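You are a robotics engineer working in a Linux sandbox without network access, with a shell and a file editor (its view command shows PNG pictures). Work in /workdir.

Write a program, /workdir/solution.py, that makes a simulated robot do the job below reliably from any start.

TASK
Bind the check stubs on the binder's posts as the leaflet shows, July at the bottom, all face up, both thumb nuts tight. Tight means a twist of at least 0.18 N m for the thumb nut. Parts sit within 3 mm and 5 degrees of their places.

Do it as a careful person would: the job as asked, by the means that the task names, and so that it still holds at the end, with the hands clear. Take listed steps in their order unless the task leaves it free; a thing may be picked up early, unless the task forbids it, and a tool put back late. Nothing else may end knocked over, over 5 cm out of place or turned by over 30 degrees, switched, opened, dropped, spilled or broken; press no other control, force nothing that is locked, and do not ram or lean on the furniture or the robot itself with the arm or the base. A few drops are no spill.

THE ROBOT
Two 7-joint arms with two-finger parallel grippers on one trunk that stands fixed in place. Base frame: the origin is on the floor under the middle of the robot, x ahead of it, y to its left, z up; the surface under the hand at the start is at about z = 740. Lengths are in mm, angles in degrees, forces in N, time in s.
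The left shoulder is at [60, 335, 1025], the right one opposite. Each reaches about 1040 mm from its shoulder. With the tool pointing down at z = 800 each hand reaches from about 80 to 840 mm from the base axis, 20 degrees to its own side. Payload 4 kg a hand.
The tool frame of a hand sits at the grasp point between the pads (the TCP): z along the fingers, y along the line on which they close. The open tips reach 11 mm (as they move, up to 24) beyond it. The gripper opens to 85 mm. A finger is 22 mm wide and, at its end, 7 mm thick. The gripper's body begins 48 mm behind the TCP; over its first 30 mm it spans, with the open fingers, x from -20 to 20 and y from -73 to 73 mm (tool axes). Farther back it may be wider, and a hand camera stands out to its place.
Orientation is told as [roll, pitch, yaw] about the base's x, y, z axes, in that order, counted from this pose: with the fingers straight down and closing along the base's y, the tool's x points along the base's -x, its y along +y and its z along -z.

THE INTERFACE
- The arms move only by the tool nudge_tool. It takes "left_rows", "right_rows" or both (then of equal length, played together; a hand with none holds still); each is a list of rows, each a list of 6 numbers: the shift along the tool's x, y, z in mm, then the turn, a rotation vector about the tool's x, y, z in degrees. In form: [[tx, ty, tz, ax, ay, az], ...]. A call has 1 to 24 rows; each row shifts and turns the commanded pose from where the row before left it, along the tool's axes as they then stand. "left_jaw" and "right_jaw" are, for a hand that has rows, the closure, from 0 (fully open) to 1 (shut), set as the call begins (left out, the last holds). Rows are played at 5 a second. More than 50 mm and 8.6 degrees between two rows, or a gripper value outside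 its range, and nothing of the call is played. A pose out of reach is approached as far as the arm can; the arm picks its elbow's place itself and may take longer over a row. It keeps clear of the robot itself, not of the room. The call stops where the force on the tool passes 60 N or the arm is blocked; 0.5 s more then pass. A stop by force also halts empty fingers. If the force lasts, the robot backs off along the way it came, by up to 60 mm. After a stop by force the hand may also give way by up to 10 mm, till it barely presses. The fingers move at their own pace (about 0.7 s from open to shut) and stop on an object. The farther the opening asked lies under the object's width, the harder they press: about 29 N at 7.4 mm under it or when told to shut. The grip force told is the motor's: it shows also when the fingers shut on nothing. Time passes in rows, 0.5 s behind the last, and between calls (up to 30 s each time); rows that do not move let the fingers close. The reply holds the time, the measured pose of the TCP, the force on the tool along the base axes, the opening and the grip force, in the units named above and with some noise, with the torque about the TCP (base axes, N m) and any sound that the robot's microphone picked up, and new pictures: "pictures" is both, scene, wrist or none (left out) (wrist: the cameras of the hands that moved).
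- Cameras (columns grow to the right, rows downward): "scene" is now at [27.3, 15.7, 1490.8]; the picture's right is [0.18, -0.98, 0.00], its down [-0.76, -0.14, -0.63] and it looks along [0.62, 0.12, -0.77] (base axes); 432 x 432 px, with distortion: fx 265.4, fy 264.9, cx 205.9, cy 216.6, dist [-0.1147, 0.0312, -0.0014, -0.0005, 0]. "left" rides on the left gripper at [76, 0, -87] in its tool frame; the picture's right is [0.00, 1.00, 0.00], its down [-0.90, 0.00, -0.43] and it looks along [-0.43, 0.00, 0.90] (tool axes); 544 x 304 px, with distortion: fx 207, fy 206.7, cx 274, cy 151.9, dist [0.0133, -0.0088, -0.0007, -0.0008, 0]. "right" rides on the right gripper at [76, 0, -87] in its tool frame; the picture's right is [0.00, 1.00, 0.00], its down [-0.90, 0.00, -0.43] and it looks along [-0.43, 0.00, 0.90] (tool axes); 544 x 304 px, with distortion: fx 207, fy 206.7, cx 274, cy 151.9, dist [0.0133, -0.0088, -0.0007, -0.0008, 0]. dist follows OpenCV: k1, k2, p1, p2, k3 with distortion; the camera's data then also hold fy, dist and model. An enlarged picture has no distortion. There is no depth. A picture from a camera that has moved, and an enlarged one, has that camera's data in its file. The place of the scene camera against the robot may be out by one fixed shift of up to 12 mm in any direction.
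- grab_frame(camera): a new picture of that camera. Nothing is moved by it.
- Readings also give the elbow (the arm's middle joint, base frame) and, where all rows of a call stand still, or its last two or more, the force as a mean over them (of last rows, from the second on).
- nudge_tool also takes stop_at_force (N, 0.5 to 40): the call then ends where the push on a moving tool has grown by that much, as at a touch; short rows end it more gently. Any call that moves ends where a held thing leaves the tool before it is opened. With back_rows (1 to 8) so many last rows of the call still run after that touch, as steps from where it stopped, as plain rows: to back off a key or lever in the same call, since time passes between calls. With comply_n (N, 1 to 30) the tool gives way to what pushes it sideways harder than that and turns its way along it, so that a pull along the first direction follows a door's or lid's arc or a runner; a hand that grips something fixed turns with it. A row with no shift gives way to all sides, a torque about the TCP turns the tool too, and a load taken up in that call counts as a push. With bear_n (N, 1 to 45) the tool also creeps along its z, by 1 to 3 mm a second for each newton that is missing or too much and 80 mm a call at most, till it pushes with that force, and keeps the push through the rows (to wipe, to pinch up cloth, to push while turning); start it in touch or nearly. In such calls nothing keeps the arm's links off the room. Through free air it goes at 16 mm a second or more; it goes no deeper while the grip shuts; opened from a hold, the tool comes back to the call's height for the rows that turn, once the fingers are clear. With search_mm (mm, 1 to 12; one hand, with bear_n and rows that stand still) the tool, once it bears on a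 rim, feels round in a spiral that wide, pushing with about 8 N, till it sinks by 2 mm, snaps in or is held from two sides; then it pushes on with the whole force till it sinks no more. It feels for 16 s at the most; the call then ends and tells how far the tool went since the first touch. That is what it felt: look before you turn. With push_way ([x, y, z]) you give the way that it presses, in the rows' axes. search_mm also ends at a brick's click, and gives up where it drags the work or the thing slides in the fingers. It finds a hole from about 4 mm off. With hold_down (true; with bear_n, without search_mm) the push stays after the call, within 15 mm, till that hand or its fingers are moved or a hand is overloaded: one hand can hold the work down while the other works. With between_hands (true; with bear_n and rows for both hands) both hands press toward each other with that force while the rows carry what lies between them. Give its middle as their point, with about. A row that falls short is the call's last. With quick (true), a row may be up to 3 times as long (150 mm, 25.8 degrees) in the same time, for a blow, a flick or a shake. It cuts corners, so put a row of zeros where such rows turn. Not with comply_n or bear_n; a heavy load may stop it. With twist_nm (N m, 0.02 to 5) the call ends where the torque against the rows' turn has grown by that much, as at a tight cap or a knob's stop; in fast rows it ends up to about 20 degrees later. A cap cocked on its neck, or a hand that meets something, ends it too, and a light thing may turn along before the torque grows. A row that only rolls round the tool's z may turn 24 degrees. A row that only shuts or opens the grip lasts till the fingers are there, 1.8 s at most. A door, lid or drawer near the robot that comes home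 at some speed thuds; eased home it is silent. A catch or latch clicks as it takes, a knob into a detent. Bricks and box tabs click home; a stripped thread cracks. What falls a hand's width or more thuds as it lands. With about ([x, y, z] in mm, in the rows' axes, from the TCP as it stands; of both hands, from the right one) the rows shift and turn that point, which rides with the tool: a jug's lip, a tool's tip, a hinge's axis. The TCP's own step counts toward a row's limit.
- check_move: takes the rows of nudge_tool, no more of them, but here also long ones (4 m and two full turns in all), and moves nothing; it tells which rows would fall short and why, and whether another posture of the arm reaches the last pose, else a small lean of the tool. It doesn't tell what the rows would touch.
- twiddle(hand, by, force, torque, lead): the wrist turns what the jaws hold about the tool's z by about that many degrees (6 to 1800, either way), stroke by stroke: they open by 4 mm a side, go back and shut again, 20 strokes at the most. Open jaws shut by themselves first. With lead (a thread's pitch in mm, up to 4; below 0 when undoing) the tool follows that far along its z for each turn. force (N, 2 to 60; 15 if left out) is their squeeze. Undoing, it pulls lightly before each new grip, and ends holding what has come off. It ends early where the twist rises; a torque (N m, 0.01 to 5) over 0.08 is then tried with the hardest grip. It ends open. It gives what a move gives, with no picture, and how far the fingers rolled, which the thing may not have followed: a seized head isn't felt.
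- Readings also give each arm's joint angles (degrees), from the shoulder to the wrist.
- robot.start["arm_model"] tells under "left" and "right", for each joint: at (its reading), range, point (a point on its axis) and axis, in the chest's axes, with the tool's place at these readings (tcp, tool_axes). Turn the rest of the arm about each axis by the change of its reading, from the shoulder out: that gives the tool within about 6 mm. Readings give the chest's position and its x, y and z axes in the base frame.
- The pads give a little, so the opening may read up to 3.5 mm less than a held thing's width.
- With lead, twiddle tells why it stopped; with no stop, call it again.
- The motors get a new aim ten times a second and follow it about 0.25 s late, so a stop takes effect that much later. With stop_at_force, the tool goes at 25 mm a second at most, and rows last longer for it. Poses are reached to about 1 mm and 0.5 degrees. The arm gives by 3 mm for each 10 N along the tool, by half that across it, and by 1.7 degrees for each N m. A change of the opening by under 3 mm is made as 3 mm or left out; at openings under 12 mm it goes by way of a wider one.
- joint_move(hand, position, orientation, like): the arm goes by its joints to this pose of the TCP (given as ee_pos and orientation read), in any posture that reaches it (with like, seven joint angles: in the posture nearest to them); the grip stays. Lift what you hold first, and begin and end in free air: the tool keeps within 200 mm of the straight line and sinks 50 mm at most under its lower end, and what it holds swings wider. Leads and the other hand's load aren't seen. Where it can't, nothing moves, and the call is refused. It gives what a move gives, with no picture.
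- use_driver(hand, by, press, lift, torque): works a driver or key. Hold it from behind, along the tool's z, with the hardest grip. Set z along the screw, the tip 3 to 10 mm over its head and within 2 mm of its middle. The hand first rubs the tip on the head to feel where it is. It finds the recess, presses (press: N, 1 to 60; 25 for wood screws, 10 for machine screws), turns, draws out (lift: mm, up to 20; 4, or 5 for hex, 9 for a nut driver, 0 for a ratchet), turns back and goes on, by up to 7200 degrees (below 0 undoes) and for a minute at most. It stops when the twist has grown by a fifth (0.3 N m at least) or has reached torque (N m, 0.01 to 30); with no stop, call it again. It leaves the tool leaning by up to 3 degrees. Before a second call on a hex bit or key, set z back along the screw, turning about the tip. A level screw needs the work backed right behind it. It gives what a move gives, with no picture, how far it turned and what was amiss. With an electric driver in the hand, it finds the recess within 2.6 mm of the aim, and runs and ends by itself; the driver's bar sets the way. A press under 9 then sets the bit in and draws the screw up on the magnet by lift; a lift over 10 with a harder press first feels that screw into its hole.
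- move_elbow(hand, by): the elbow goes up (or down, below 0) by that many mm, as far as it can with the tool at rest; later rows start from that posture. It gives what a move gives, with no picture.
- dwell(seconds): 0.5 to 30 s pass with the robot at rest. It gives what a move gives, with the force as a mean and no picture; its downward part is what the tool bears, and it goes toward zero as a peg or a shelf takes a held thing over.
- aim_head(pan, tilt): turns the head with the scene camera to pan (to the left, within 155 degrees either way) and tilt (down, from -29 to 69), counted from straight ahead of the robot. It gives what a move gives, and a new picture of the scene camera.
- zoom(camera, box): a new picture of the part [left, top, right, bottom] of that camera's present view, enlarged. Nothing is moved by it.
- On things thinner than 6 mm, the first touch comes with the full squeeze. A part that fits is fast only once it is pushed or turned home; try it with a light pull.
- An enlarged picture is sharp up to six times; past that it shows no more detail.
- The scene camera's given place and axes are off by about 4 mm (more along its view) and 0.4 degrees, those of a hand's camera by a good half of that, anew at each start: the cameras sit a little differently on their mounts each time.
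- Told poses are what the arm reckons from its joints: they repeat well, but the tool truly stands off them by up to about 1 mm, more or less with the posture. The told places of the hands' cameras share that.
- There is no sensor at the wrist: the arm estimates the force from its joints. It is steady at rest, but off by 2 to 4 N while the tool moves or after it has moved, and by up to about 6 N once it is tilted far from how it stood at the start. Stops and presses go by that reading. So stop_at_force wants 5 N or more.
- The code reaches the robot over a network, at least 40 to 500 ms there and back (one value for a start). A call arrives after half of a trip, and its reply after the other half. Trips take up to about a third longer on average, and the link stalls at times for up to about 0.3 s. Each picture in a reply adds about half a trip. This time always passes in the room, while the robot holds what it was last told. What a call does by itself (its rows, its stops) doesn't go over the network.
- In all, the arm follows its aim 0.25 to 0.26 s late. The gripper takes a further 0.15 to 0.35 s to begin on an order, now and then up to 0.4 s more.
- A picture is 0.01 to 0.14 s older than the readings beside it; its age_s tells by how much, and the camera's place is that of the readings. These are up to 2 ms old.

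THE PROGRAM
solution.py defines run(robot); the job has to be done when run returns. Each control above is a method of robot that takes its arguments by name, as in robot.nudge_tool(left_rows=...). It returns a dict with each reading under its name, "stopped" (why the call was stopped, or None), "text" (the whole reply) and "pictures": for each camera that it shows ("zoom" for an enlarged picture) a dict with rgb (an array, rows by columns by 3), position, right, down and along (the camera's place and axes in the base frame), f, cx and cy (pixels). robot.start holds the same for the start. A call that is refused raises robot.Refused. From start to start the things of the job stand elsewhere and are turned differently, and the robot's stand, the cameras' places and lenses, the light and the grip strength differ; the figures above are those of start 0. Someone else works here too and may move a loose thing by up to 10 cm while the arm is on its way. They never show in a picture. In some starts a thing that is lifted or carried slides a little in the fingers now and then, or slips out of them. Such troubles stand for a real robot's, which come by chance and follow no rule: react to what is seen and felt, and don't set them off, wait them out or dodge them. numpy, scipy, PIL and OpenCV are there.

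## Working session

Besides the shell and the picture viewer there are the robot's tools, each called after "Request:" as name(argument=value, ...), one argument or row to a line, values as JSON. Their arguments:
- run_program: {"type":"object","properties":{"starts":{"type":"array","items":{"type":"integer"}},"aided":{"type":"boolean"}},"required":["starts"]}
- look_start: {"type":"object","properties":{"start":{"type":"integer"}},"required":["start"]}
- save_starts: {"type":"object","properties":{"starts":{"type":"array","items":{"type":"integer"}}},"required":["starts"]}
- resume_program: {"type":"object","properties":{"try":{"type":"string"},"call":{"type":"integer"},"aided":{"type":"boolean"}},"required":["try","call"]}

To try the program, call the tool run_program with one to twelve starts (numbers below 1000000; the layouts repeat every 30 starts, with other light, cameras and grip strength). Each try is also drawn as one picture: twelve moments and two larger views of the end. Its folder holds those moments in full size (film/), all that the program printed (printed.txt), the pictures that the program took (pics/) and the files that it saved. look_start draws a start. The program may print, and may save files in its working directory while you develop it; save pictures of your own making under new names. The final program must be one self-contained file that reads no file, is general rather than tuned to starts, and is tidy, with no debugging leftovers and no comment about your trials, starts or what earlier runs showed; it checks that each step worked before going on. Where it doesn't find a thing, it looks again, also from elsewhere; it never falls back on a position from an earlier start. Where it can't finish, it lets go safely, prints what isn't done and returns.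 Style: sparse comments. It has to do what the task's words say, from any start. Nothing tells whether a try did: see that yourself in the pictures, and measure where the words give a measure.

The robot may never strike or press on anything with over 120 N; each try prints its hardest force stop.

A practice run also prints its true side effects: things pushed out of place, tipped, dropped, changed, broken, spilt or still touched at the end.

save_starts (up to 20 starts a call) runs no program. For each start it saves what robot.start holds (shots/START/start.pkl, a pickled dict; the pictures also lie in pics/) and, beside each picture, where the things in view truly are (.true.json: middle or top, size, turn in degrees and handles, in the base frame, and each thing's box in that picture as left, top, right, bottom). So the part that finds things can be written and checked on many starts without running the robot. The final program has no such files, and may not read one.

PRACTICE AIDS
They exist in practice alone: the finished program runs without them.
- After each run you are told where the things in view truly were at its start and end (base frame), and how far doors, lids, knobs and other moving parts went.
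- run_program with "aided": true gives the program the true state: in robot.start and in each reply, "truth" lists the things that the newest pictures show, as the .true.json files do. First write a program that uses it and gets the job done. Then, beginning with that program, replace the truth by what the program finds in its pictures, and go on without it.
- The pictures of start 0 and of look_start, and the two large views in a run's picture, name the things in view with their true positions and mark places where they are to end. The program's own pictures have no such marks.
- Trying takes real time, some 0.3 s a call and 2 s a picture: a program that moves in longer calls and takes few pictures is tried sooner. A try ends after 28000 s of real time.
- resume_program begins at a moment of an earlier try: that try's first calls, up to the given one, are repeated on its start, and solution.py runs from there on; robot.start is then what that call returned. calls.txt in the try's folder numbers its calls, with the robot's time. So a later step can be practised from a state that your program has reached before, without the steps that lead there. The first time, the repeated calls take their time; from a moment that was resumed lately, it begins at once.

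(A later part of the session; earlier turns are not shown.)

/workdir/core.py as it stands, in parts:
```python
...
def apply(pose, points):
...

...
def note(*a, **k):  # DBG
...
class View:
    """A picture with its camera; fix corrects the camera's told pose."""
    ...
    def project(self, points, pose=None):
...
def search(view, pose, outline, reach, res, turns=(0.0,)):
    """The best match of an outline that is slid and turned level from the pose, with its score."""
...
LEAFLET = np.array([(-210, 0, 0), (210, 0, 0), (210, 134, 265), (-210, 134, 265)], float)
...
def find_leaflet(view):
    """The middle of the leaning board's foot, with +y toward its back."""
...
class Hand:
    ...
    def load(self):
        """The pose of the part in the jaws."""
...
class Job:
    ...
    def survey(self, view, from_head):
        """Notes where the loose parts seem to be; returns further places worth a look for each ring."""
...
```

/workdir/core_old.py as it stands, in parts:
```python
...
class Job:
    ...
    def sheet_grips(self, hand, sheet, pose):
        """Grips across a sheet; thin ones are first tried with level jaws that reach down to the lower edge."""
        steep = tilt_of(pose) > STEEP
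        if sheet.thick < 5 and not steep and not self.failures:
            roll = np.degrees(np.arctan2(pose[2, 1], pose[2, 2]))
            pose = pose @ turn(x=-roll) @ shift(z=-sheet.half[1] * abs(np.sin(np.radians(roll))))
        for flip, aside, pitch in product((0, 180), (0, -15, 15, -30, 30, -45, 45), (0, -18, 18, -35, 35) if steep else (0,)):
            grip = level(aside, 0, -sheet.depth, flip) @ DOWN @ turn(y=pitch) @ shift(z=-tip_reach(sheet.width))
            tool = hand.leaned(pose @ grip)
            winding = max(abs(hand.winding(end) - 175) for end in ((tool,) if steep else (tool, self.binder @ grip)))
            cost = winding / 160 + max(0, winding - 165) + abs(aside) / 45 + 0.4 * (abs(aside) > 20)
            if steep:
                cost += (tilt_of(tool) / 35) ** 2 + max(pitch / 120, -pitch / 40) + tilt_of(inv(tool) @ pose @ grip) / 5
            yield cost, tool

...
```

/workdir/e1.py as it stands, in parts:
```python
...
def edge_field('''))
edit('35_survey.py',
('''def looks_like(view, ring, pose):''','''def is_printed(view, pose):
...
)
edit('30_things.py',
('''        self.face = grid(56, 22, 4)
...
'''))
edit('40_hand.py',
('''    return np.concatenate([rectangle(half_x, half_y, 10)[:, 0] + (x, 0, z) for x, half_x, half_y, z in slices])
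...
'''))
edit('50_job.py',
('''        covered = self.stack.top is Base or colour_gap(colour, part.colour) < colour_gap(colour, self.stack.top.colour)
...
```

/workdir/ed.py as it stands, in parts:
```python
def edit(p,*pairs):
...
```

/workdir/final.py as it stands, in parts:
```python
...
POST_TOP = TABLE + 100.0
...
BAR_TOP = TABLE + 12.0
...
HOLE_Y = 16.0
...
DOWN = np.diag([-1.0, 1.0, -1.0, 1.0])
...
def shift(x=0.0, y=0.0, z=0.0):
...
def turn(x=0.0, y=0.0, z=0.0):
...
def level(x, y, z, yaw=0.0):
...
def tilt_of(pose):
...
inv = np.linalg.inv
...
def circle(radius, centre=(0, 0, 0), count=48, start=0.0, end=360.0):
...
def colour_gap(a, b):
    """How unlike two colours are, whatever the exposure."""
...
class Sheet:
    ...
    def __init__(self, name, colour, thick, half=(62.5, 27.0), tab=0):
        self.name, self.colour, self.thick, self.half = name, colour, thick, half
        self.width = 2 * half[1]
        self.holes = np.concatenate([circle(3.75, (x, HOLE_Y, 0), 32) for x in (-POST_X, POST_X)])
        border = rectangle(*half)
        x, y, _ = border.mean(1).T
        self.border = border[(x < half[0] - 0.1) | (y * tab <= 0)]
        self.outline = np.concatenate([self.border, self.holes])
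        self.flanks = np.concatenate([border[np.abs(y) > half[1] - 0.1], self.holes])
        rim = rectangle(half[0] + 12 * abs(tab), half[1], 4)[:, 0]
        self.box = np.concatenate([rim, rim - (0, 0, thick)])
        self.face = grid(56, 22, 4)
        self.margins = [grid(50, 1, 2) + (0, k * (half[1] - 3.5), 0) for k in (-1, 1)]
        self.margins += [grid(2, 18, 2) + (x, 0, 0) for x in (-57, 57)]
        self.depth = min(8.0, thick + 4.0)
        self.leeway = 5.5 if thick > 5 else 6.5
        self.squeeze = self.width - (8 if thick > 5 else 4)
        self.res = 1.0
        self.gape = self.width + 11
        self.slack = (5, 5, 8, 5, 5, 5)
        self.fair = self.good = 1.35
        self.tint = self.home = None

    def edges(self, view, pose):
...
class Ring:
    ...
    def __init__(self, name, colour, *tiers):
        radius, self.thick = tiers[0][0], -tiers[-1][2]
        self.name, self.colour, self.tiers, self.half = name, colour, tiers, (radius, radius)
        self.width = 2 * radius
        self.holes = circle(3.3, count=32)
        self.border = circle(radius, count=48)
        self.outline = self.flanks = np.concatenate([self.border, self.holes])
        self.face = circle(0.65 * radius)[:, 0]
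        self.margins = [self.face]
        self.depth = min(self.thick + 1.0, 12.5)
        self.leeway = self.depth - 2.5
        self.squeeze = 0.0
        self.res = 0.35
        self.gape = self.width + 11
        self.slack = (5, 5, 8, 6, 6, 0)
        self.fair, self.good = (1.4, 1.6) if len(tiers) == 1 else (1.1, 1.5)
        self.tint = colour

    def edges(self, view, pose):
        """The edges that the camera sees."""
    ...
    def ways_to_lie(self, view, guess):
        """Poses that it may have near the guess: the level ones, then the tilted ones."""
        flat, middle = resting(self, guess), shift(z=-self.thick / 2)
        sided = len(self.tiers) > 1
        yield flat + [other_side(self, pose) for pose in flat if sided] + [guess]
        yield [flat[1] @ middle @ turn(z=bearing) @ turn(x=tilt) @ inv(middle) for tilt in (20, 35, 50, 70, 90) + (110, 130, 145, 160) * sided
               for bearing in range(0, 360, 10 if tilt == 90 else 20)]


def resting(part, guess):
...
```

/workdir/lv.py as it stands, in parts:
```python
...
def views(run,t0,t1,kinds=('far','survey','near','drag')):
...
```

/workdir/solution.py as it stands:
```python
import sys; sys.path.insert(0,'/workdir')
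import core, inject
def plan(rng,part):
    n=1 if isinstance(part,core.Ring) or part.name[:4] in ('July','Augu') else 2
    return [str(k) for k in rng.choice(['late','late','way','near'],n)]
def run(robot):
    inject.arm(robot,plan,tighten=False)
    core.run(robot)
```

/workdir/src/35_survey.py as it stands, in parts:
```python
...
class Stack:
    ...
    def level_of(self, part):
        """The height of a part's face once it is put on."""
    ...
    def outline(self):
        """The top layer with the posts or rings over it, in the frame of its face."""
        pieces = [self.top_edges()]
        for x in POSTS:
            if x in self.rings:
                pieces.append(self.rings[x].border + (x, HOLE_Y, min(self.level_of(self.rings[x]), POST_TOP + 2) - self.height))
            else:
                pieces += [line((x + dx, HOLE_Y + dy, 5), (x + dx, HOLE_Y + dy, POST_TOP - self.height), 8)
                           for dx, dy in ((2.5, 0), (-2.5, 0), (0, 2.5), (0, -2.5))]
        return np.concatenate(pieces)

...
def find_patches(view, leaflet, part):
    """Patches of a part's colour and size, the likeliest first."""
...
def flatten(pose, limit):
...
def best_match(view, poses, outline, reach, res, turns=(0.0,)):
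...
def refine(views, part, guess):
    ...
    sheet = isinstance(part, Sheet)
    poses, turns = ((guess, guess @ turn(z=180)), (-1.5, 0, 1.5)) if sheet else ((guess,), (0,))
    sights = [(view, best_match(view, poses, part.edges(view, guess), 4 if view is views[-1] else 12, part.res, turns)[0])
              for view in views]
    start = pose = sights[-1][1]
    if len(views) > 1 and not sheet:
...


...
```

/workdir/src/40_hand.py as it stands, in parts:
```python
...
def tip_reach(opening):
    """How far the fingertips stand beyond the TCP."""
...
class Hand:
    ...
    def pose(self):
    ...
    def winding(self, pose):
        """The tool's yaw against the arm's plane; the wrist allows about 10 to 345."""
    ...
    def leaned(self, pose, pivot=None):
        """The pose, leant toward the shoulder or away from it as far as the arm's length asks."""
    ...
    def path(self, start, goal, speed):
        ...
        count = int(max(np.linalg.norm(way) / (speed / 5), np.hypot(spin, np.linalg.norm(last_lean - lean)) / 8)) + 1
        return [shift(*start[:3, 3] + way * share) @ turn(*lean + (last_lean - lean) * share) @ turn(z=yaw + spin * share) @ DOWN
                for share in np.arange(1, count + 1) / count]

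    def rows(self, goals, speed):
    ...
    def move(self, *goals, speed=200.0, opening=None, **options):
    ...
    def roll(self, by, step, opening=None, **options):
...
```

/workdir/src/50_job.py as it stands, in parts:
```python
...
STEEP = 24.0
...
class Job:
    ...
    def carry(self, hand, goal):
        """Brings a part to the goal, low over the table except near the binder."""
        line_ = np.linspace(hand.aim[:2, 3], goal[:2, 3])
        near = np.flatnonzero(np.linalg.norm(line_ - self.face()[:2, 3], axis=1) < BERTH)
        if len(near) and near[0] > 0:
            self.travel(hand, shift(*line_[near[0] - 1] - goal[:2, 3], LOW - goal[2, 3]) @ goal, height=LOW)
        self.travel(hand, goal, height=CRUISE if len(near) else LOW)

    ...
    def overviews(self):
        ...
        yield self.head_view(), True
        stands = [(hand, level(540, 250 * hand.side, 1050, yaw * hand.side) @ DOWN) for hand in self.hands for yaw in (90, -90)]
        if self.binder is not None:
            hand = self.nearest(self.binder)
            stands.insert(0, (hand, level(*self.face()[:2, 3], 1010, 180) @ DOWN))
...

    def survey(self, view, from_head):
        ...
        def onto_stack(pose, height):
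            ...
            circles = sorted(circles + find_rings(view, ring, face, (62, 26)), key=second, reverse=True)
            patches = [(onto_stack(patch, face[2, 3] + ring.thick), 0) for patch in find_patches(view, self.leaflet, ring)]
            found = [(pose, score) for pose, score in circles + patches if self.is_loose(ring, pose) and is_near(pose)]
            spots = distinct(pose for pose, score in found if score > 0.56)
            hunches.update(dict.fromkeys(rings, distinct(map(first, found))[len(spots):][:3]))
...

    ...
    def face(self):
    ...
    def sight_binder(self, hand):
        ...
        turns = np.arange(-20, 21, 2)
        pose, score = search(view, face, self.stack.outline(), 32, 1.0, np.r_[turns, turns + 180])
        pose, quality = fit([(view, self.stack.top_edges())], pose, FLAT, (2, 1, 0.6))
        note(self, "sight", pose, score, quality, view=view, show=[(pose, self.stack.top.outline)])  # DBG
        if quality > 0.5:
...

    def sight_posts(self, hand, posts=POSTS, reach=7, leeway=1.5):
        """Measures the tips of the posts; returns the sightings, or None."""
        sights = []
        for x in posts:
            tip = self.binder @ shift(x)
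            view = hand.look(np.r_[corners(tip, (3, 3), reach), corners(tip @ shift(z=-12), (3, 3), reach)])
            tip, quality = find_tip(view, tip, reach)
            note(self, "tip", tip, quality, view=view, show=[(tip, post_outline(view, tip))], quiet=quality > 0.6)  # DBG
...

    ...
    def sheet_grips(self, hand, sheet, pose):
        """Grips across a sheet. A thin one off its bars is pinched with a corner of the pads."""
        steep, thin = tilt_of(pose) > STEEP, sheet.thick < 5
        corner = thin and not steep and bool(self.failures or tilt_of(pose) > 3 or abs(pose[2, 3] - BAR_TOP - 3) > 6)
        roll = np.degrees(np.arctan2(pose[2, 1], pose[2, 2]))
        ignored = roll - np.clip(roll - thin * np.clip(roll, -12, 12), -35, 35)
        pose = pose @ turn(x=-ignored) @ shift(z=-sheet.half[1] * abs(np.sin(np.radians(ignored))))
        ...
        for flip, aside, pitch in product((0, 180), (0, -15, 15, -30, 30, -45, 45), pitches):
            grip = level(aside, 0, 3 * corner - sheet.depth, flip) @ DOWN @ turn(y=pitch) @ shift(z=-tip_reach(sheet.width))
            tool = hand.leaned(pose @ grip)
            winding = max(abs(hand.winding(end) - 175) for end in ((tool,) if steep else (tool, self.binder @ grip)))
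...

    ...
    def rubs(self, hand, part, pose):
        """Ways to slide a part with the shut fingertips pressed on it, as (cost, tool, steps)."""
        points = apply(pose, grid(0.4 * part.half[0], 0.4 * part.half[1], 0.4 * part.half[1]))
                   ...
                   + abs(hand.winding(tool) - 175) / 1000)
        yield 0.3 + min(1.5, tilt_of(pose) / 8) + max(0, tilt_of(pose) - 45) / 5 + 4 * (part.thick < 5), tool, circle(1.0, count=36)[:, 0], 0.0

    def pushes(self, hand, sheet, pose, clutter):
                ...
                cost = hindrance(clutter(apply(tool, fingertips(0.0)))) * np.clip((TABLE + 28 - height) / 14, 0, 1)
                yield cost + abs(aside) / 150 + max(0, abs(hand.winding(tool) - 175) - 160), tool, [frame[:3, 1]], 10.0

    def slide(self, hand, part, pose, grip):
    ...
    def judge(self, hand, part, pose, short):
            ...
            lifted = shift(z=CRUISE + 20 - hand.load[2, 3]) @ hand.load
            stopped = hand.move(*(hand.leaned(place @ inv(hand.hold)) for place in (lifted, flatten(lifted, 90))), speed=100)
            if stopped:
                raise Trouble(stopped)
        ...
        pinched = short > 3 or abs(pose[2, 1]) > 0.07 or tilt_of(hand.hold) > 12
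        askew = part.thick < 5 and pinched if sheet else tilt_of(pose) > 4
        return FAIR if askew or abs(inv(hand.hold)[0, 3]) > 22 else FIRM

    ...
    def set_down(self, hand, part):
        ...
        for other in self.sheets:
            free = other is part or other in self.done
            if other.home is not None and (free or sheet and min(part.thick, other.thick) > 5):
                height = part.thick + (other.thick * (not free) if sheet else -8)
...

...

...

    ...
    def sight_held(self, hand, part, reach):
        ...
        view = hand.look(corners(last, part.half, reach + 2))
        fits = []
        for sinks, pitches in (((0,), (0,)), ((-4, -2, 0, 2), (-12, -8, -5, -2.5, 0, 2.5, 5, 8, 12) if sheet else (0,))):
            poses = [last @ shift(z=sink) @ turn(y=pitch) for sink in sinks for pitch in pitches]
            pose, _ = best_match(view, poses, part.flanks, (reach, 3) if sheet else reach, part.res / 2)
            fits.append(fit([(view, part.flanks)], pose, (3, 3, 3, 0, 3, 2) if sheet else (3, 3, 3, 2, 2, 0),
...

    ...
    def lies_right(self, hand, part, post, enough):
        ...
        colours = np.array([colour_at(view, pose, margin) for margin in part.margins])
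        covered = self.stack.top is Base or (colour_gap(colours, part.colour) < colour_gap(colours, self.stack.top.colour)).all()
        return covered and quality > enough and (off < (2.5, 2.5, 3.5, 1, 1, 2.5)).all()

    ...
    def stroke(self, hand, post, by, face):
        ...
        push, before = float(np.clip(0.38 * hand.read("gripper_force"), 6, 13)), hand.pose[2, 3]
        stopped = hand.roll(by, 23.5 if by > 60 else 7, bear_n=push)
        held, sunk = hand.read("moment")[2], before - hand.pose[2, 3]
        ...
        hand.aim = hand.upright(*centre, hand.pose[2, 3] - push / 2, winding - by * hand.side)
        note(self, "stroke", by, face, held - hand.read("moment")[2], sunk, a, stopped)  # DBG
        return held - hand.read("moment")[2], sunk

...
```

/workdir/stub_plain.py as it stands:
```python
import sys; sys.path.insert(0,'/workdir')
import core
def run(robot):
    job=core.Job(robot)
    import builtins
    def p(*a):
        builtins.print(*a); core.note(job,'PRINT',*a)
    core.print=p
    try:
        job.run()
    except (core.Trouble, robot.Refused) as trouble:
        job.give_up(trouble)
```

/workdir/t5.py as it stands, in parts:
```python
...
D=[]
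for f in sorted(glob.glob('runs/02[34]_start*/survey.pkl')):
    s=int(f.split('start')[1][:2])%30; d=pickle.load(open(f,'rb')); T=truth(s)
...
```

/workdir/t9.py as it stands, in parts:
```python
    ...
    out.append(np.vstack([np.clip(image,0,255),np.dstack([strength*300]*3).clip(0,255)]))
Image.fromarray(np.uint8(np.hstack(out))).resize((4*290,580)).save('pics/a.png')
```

```bash
cd /workdir && cat > t41.py <<'E'
import glob,pickle,re,cv2,numpy as np
from core import *
from t10 import load
seen={}
for f in sorted(glob.glob('runs/0*_start*/v*_survey.pkl')):
    s=int(re.search(r'start(\d+)',f)[1])%30
    if s not in seen:
        run=f.split('/')[1]; n=int(re.search(r'/v(\d+)',f)[1])
        v,_=load(run,n)
        if v.eye[2]>1300: seen[s]=v
for f in sorted(glob.glob('runs/02[34]_start*/survey.pkl')):
    s=int(re.search(r'start(\d+)',f)[1])%30
    if s not in seen:
        d=pickle.load(open(f,'rb')); seen[s]=View(d['scene']) if isinstance(d,dict) else None
tiles=[]
for s,v in sorted(seen.items()):
    L=find_leaflet(v); q=np.float32(v.project(apply(L,LEAFLET)))
    H=cv2.getPerspectiveTransform(q,np.float32([(0,220),(310,220),(310,0),(0,0)]))
    t=np.uint8(np.clip(cv2.warpPerspective(v.rgb,H,(310,220)),0,255)); cv2.putText(t,str(s),(2,14),0,0.5,(255,0,0),1); tiles.append(t)
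print(sorted(seen))
while len(tiles)%6: tiles.append(tiles[0]*0)
cv2.imwrite('pics/a.png',np.vstack([np.hstack(tiles[i:i+6]) for i in range(0,len(tiles),6)])[...,::-1])
E
python3 t41.py
```

```text
[0, 1, 2, 3, 4, 5, 6, 7, 8, 9, 10, 11, 12, 13, 14, 15, 16, 17, 18, 19, 20, 21, 22, 23, 24, 25, 26, 27, 28, 29]
```

View /workdir/pics/a.png

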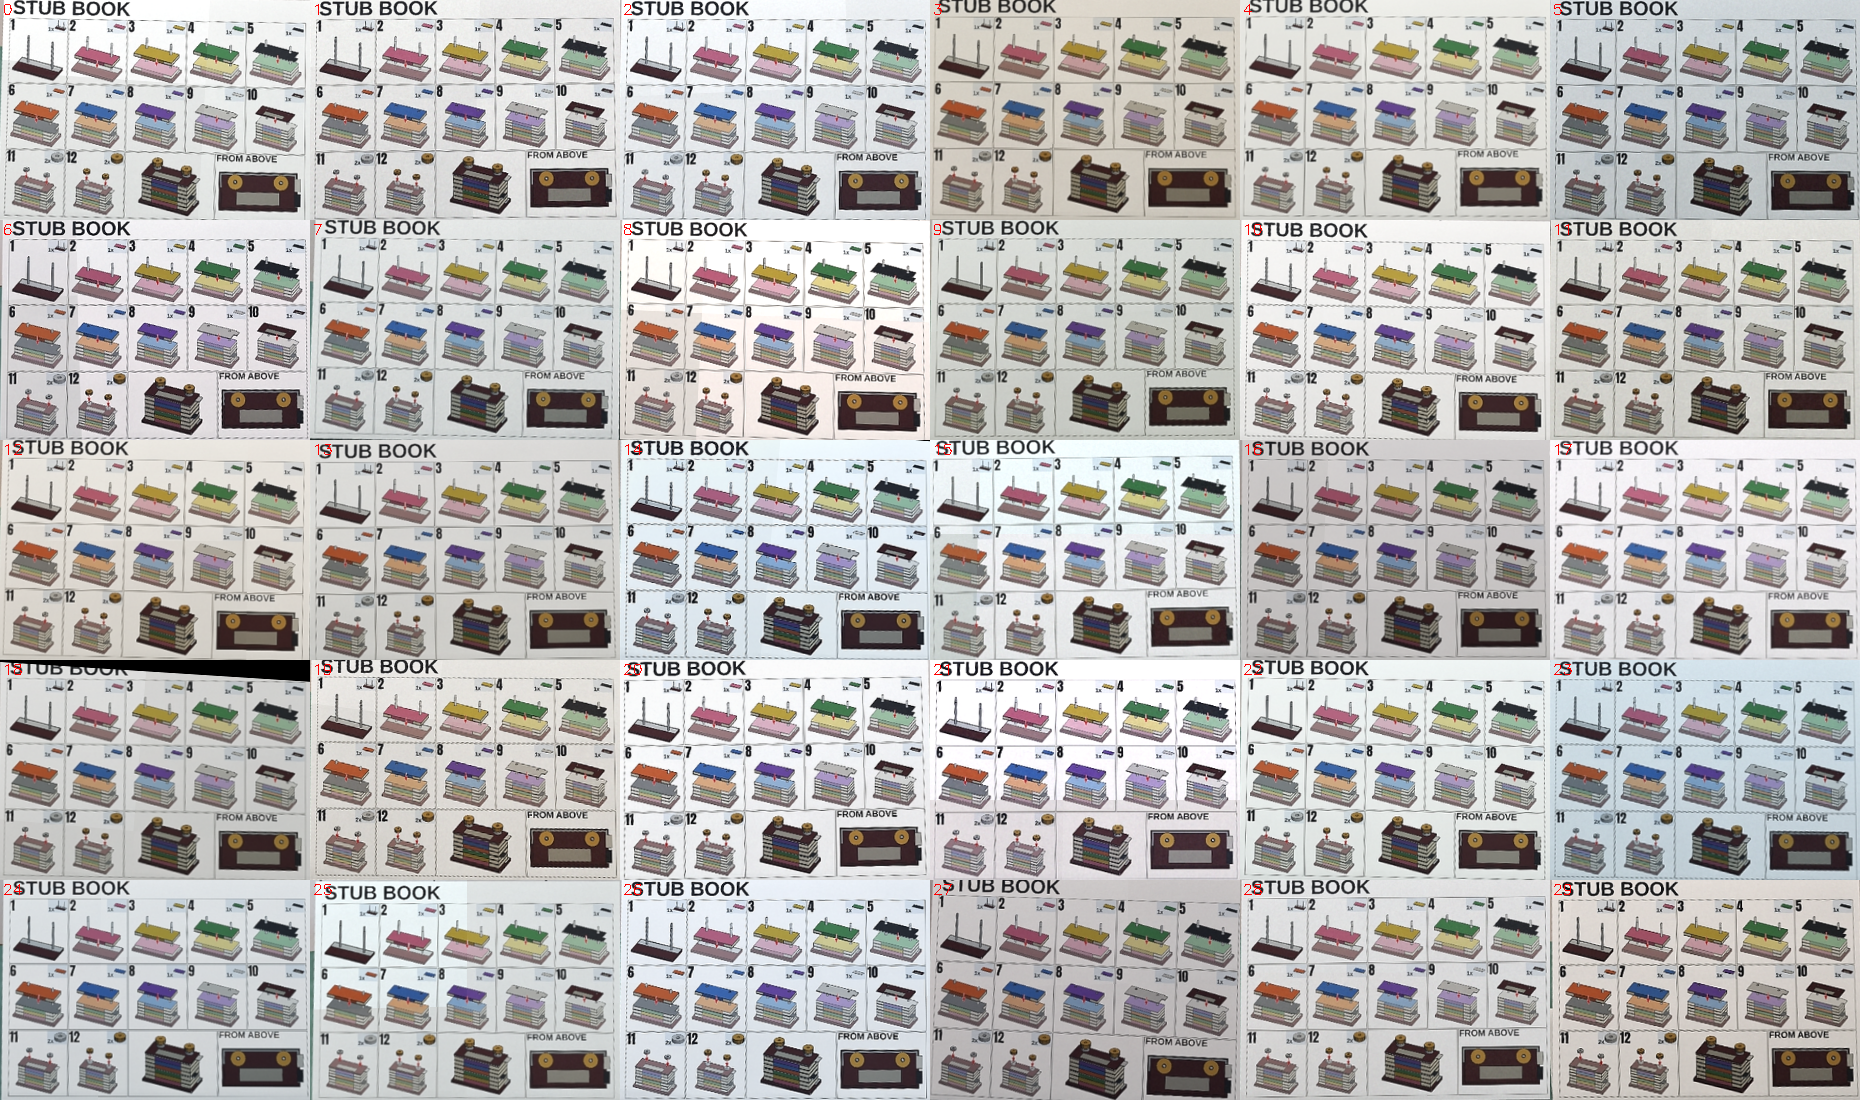

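```bash
cd /workdir && cp -r src src_v5a && python3 - <<'E'
from ed import edit
edit('30_things.py',("""        yield [flat[1] @ middle @ turn(z=bearing) @ turn(x=tilt) @ inv(middle) for tilt in (20, 35, 50, 70, 90) + (110, 130, 145, 160) * sided
               for bearing in range(0, 360, 10 if tilt == 90 else 20)]
""","""        yield [flat[1] @ middle @ turn(z=bearing) @ turn(x=tilt) @ inv(middle)
               for tilt in (20, 35, 50, 70, 90) + (110, 130, 145, 160) * sided
               for bearing in range(0, 360, 10 if tilt == 90 else 20)]
"""))
edit('35_survey.py',("""                pieces.append(self.rings[x].border + (x, HOLE_Y, min(self.level_of(self.rings[x]), POST_TOP + 2) - self.height))
""","""                height = min(self.level_of(self.rings[x]), POST_TOP + 2) - self.height
                pieces.append(self.rings[x].border + (x, HOLE_Y, height))
"""),
("""    sights = [(view, best_match(view, poses, part.edges(view, guess), 4 if view is views[-1] else 12, part.res, turns)[0])
              for view in views]
""","""    sights = []
    for view in views:
        reach = 4 if view is views[-1] else 12
        sights.append((view, best_match(view, poses, part.edges(view, guess), reach, part.res, turns)[0]))
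"""))
edit('40_hand.py',("""        return [shift(*start[:3, 3] + way * share) @ turn(*lean + (last_lean - lean) * share) @ turn(z=yaw + spin * share) @ DOWN
                for share in np.arange(1, count + 1) / count]
""","""        return [shift(*start[:3, 3] + way * share) @ turn(*lean + (last_lean - lean) * share)
                @ turn(z=yaw + spin * share) @ DOWN for share in np.arange(1, count + 1) / count]
"""))
edit('50_job.py',("""        stands = [(hand, level(540, 250 * hand.side, 1050, yaw * hand.side) @ DOWN) for hand in self.hands for yaw in (90, -90)]
""","""        stands = [(hand, level(540, 250 * hand.side, 1050, yaw * hand.side) @ DOWN)
                  for hand in self.hands for yaw in (90, -90)]
"""),
("""            patches = [(onto_stack(patch, face[2, 3] + ring.thick), 0) for patch in find_patches(view, self.leaflet, ring)]
""","""            patches = [(onto_stack(patch, face[2, 3] + ring.thick), 0)
                       for patch in find_patches(view, self.leaflet, ring)]
"""),
("""            grip = level(aside, 0, 3 * corner - sheet.depth, flip) @ DOWN @ turn(y=pitch) @ shift(z=-tip_reach(sheet.width))
""","""            tips = level(aside, 0, 3 * corner - sheet.depth, flip) @ DOWN @ turn(y=pitch)
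            grip = tips @ shift(z=-tip_reach(sheet.width))
"""),
("""        yield 0.3 + min(1.5, tilt_of(pose) / 8) + max(0, tilt_of(pose) - 45) / 5 + 4 * (part.thick < 5), tool, circle(1.0, count=36)[:, 0], 0.0
""","""        cost = 0.3 + min(1.5, tilt_of(pose) / 8) + max(0, tilt_of(pose) - 45) / 5 + 4 * part.thin
        yield cost, tool, circle(1.0, count=36)[:, 0], 0.0
"""),
('''"""Ways to slide a part with the shut fingertips pressed on it, as (cost, tool, steps)."""''','''"""Ways to slide a part with the shut fingertips pressed on it, as (cost, tool, directions, run-up)."""'''),
("""                yield cost + abs(aside) / 150 + max(0, abs(hand.winding(tool) - 175) - 160), tool, [frame[:3, 1]], 10.0
""","""                cost += abs(aside) / 150 + max(0, abs(hand.winding(tool) - 175) - 160)
                yield cost, tool, [frame[:3, 1]], 10.0
"""),
("""            stopped = hand.move(*(hand.leaned(place @ inv(hand.hold)) for place in (lifted, flatten(lifted, 90))), speed=100)
""","""            way = [hand.leaned(place @ inv(hand.hold)) for place in (lifted, flatten(lifted, 90))]
            stopped = hand.move(*way, speed=100)
"""),
("""        fits = []
        for sinks, pitches in (((0,), (0,)), ((-4, -2, 0, 2), (-12, -8, -5, -2.5, 0, 2.5, 5, 8, 12) if sheet else (0,))):
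            poses = [last @ shift(z=sink) @ turn(y=pitch) for sink in sinks for pitch in pitches]
""","""        pitches = (-12, -8, -5, -2.5, 0, 2.5, 5, 8, 12) if sheet else (0,)
        slid = [last @ shift(z=sink) @ turn(y=pitch) for sink in (-4, -2, 0, 2) for pitch in pitches]
        fits = []
        for poses in ([last], slid):
"""),
("""        covered = self.stack.top is Base or (colour_gap(colours, part.colour) < colour_gap(colours, self.stack.top.colour)).all()
""","""        below = self.stack.top
        covered = below is Base or (colour_gap(colours, part.colour) < colour_gap(colours, below.colour)).all()
"""),
("        pose, score = search(view, face, self.stack.outline()","        pose, _ = search(view, face, self.stack.outline()"),
('note(self, "sight", pose, score, quality','note(self, "sight", pose, 0, quality'),
("        stopped = hand.roll(by, 23.5","        hand.roll(by, 23.5"),
("sunk, a, stopped)  # DBG","sunk, a, hand.readings['stopped'])  # DBG"),
("steep, thin = tilt_of(pose) > STEEP, sheet.thick < 5","steep = tilt_of(pose) > STEEP"),
("corner = thin and not steep and bool(self.failures or tilt_of(pose) > 3 or abs(pose[2, 3] - BAR_TOP - 3) > 6)",
 "off_bars = tilt_of(pose) > 3 or abs(pose[2, 3] - BAR_TOP - 3) > 6\n        corner = sheet.thin and not steep and (off_bars or self.failures > 0)"),
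("roll - thin * np.clip","roll - sheet.thin * np.clip"),
("askew = part.thick < 5 and pinched if sheet else tilt_of(pose) > 4","askew = (part.thin and pinched) if sheet else tilt_of(pose) > 4"),
("""        line_ = np.linspace(hand.aim[:2, 3], goal[:2, 3])
        near = np.flatnonzero(np.linalg.norm(line_ - self""","""        route = np.linspace(hand.aim[:2, 3], goal[:2, 3])
        near = np.flatnonzero(np.linalg.norm(route - self"""),
("shift(*line_[near","shift(*route[near"),
("free = other is part or other in self.done\n            if other.home is not None and (free or sheet and min(part.thick, other.thick) > 5):",
 "free = other is part or other in self.done\n            if other.home is not None and (free or sheet and not part.thin and not other.thin):"))
edit('30_things.py',("        self.width = 2 * half[1]\n","        self.width, self.thin = 2 * half[1], thick < 5\n"),
("self.leeway = 5.5 if thick > 5 else 6.5","self.leeway = 6.5 if self.thin else 5.5"),
("self.width - (8 if thick > 5 else 4)","self.width - (4 if self.thin else 8)"),
("        self.width = 2 * radius\n","        self.width, self.thin = 2 * radius, False\n"))
E
python3 build.py && python3 lint.py && python3 -c "import final" && grep -n '^ *#' final.py | head -50
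```

```text
UNUSED edges {'view', 'pose'}
UNUSED ways_to_lie {'view'}
1838 lines
26:# ---------------------------------------------------------------- poses (4 x 4, mm and degrees)
91:# ---------------------------------------------------------------- pictures
157:# An outline is an array of short segments: (n, 2 ends, xyz).
367:# ---------------------------------------------------------------- the things
523:# ---------------------------------------------------------------- finding things on the table
713:# ---------------------------------------------------------------- measuring a part from close by
828:# ---------------------------------------------------------------- the hands
1001:# ---------------------------------------------------------------- the job
1040:    # Moving about
1084:    # Looking over the table
1175:    # Measuring the binder
1246:    # Taking a part
1473:            # Laid down leaning, a ring that stood on its edge falls flat.
1550:    # Putting a part on the posts
1713:    # The thumb nuts
1790:    # The whole
```

```bash
cd /workdir && cp stub_plain.py solution.py
```

```text
(no output)
```

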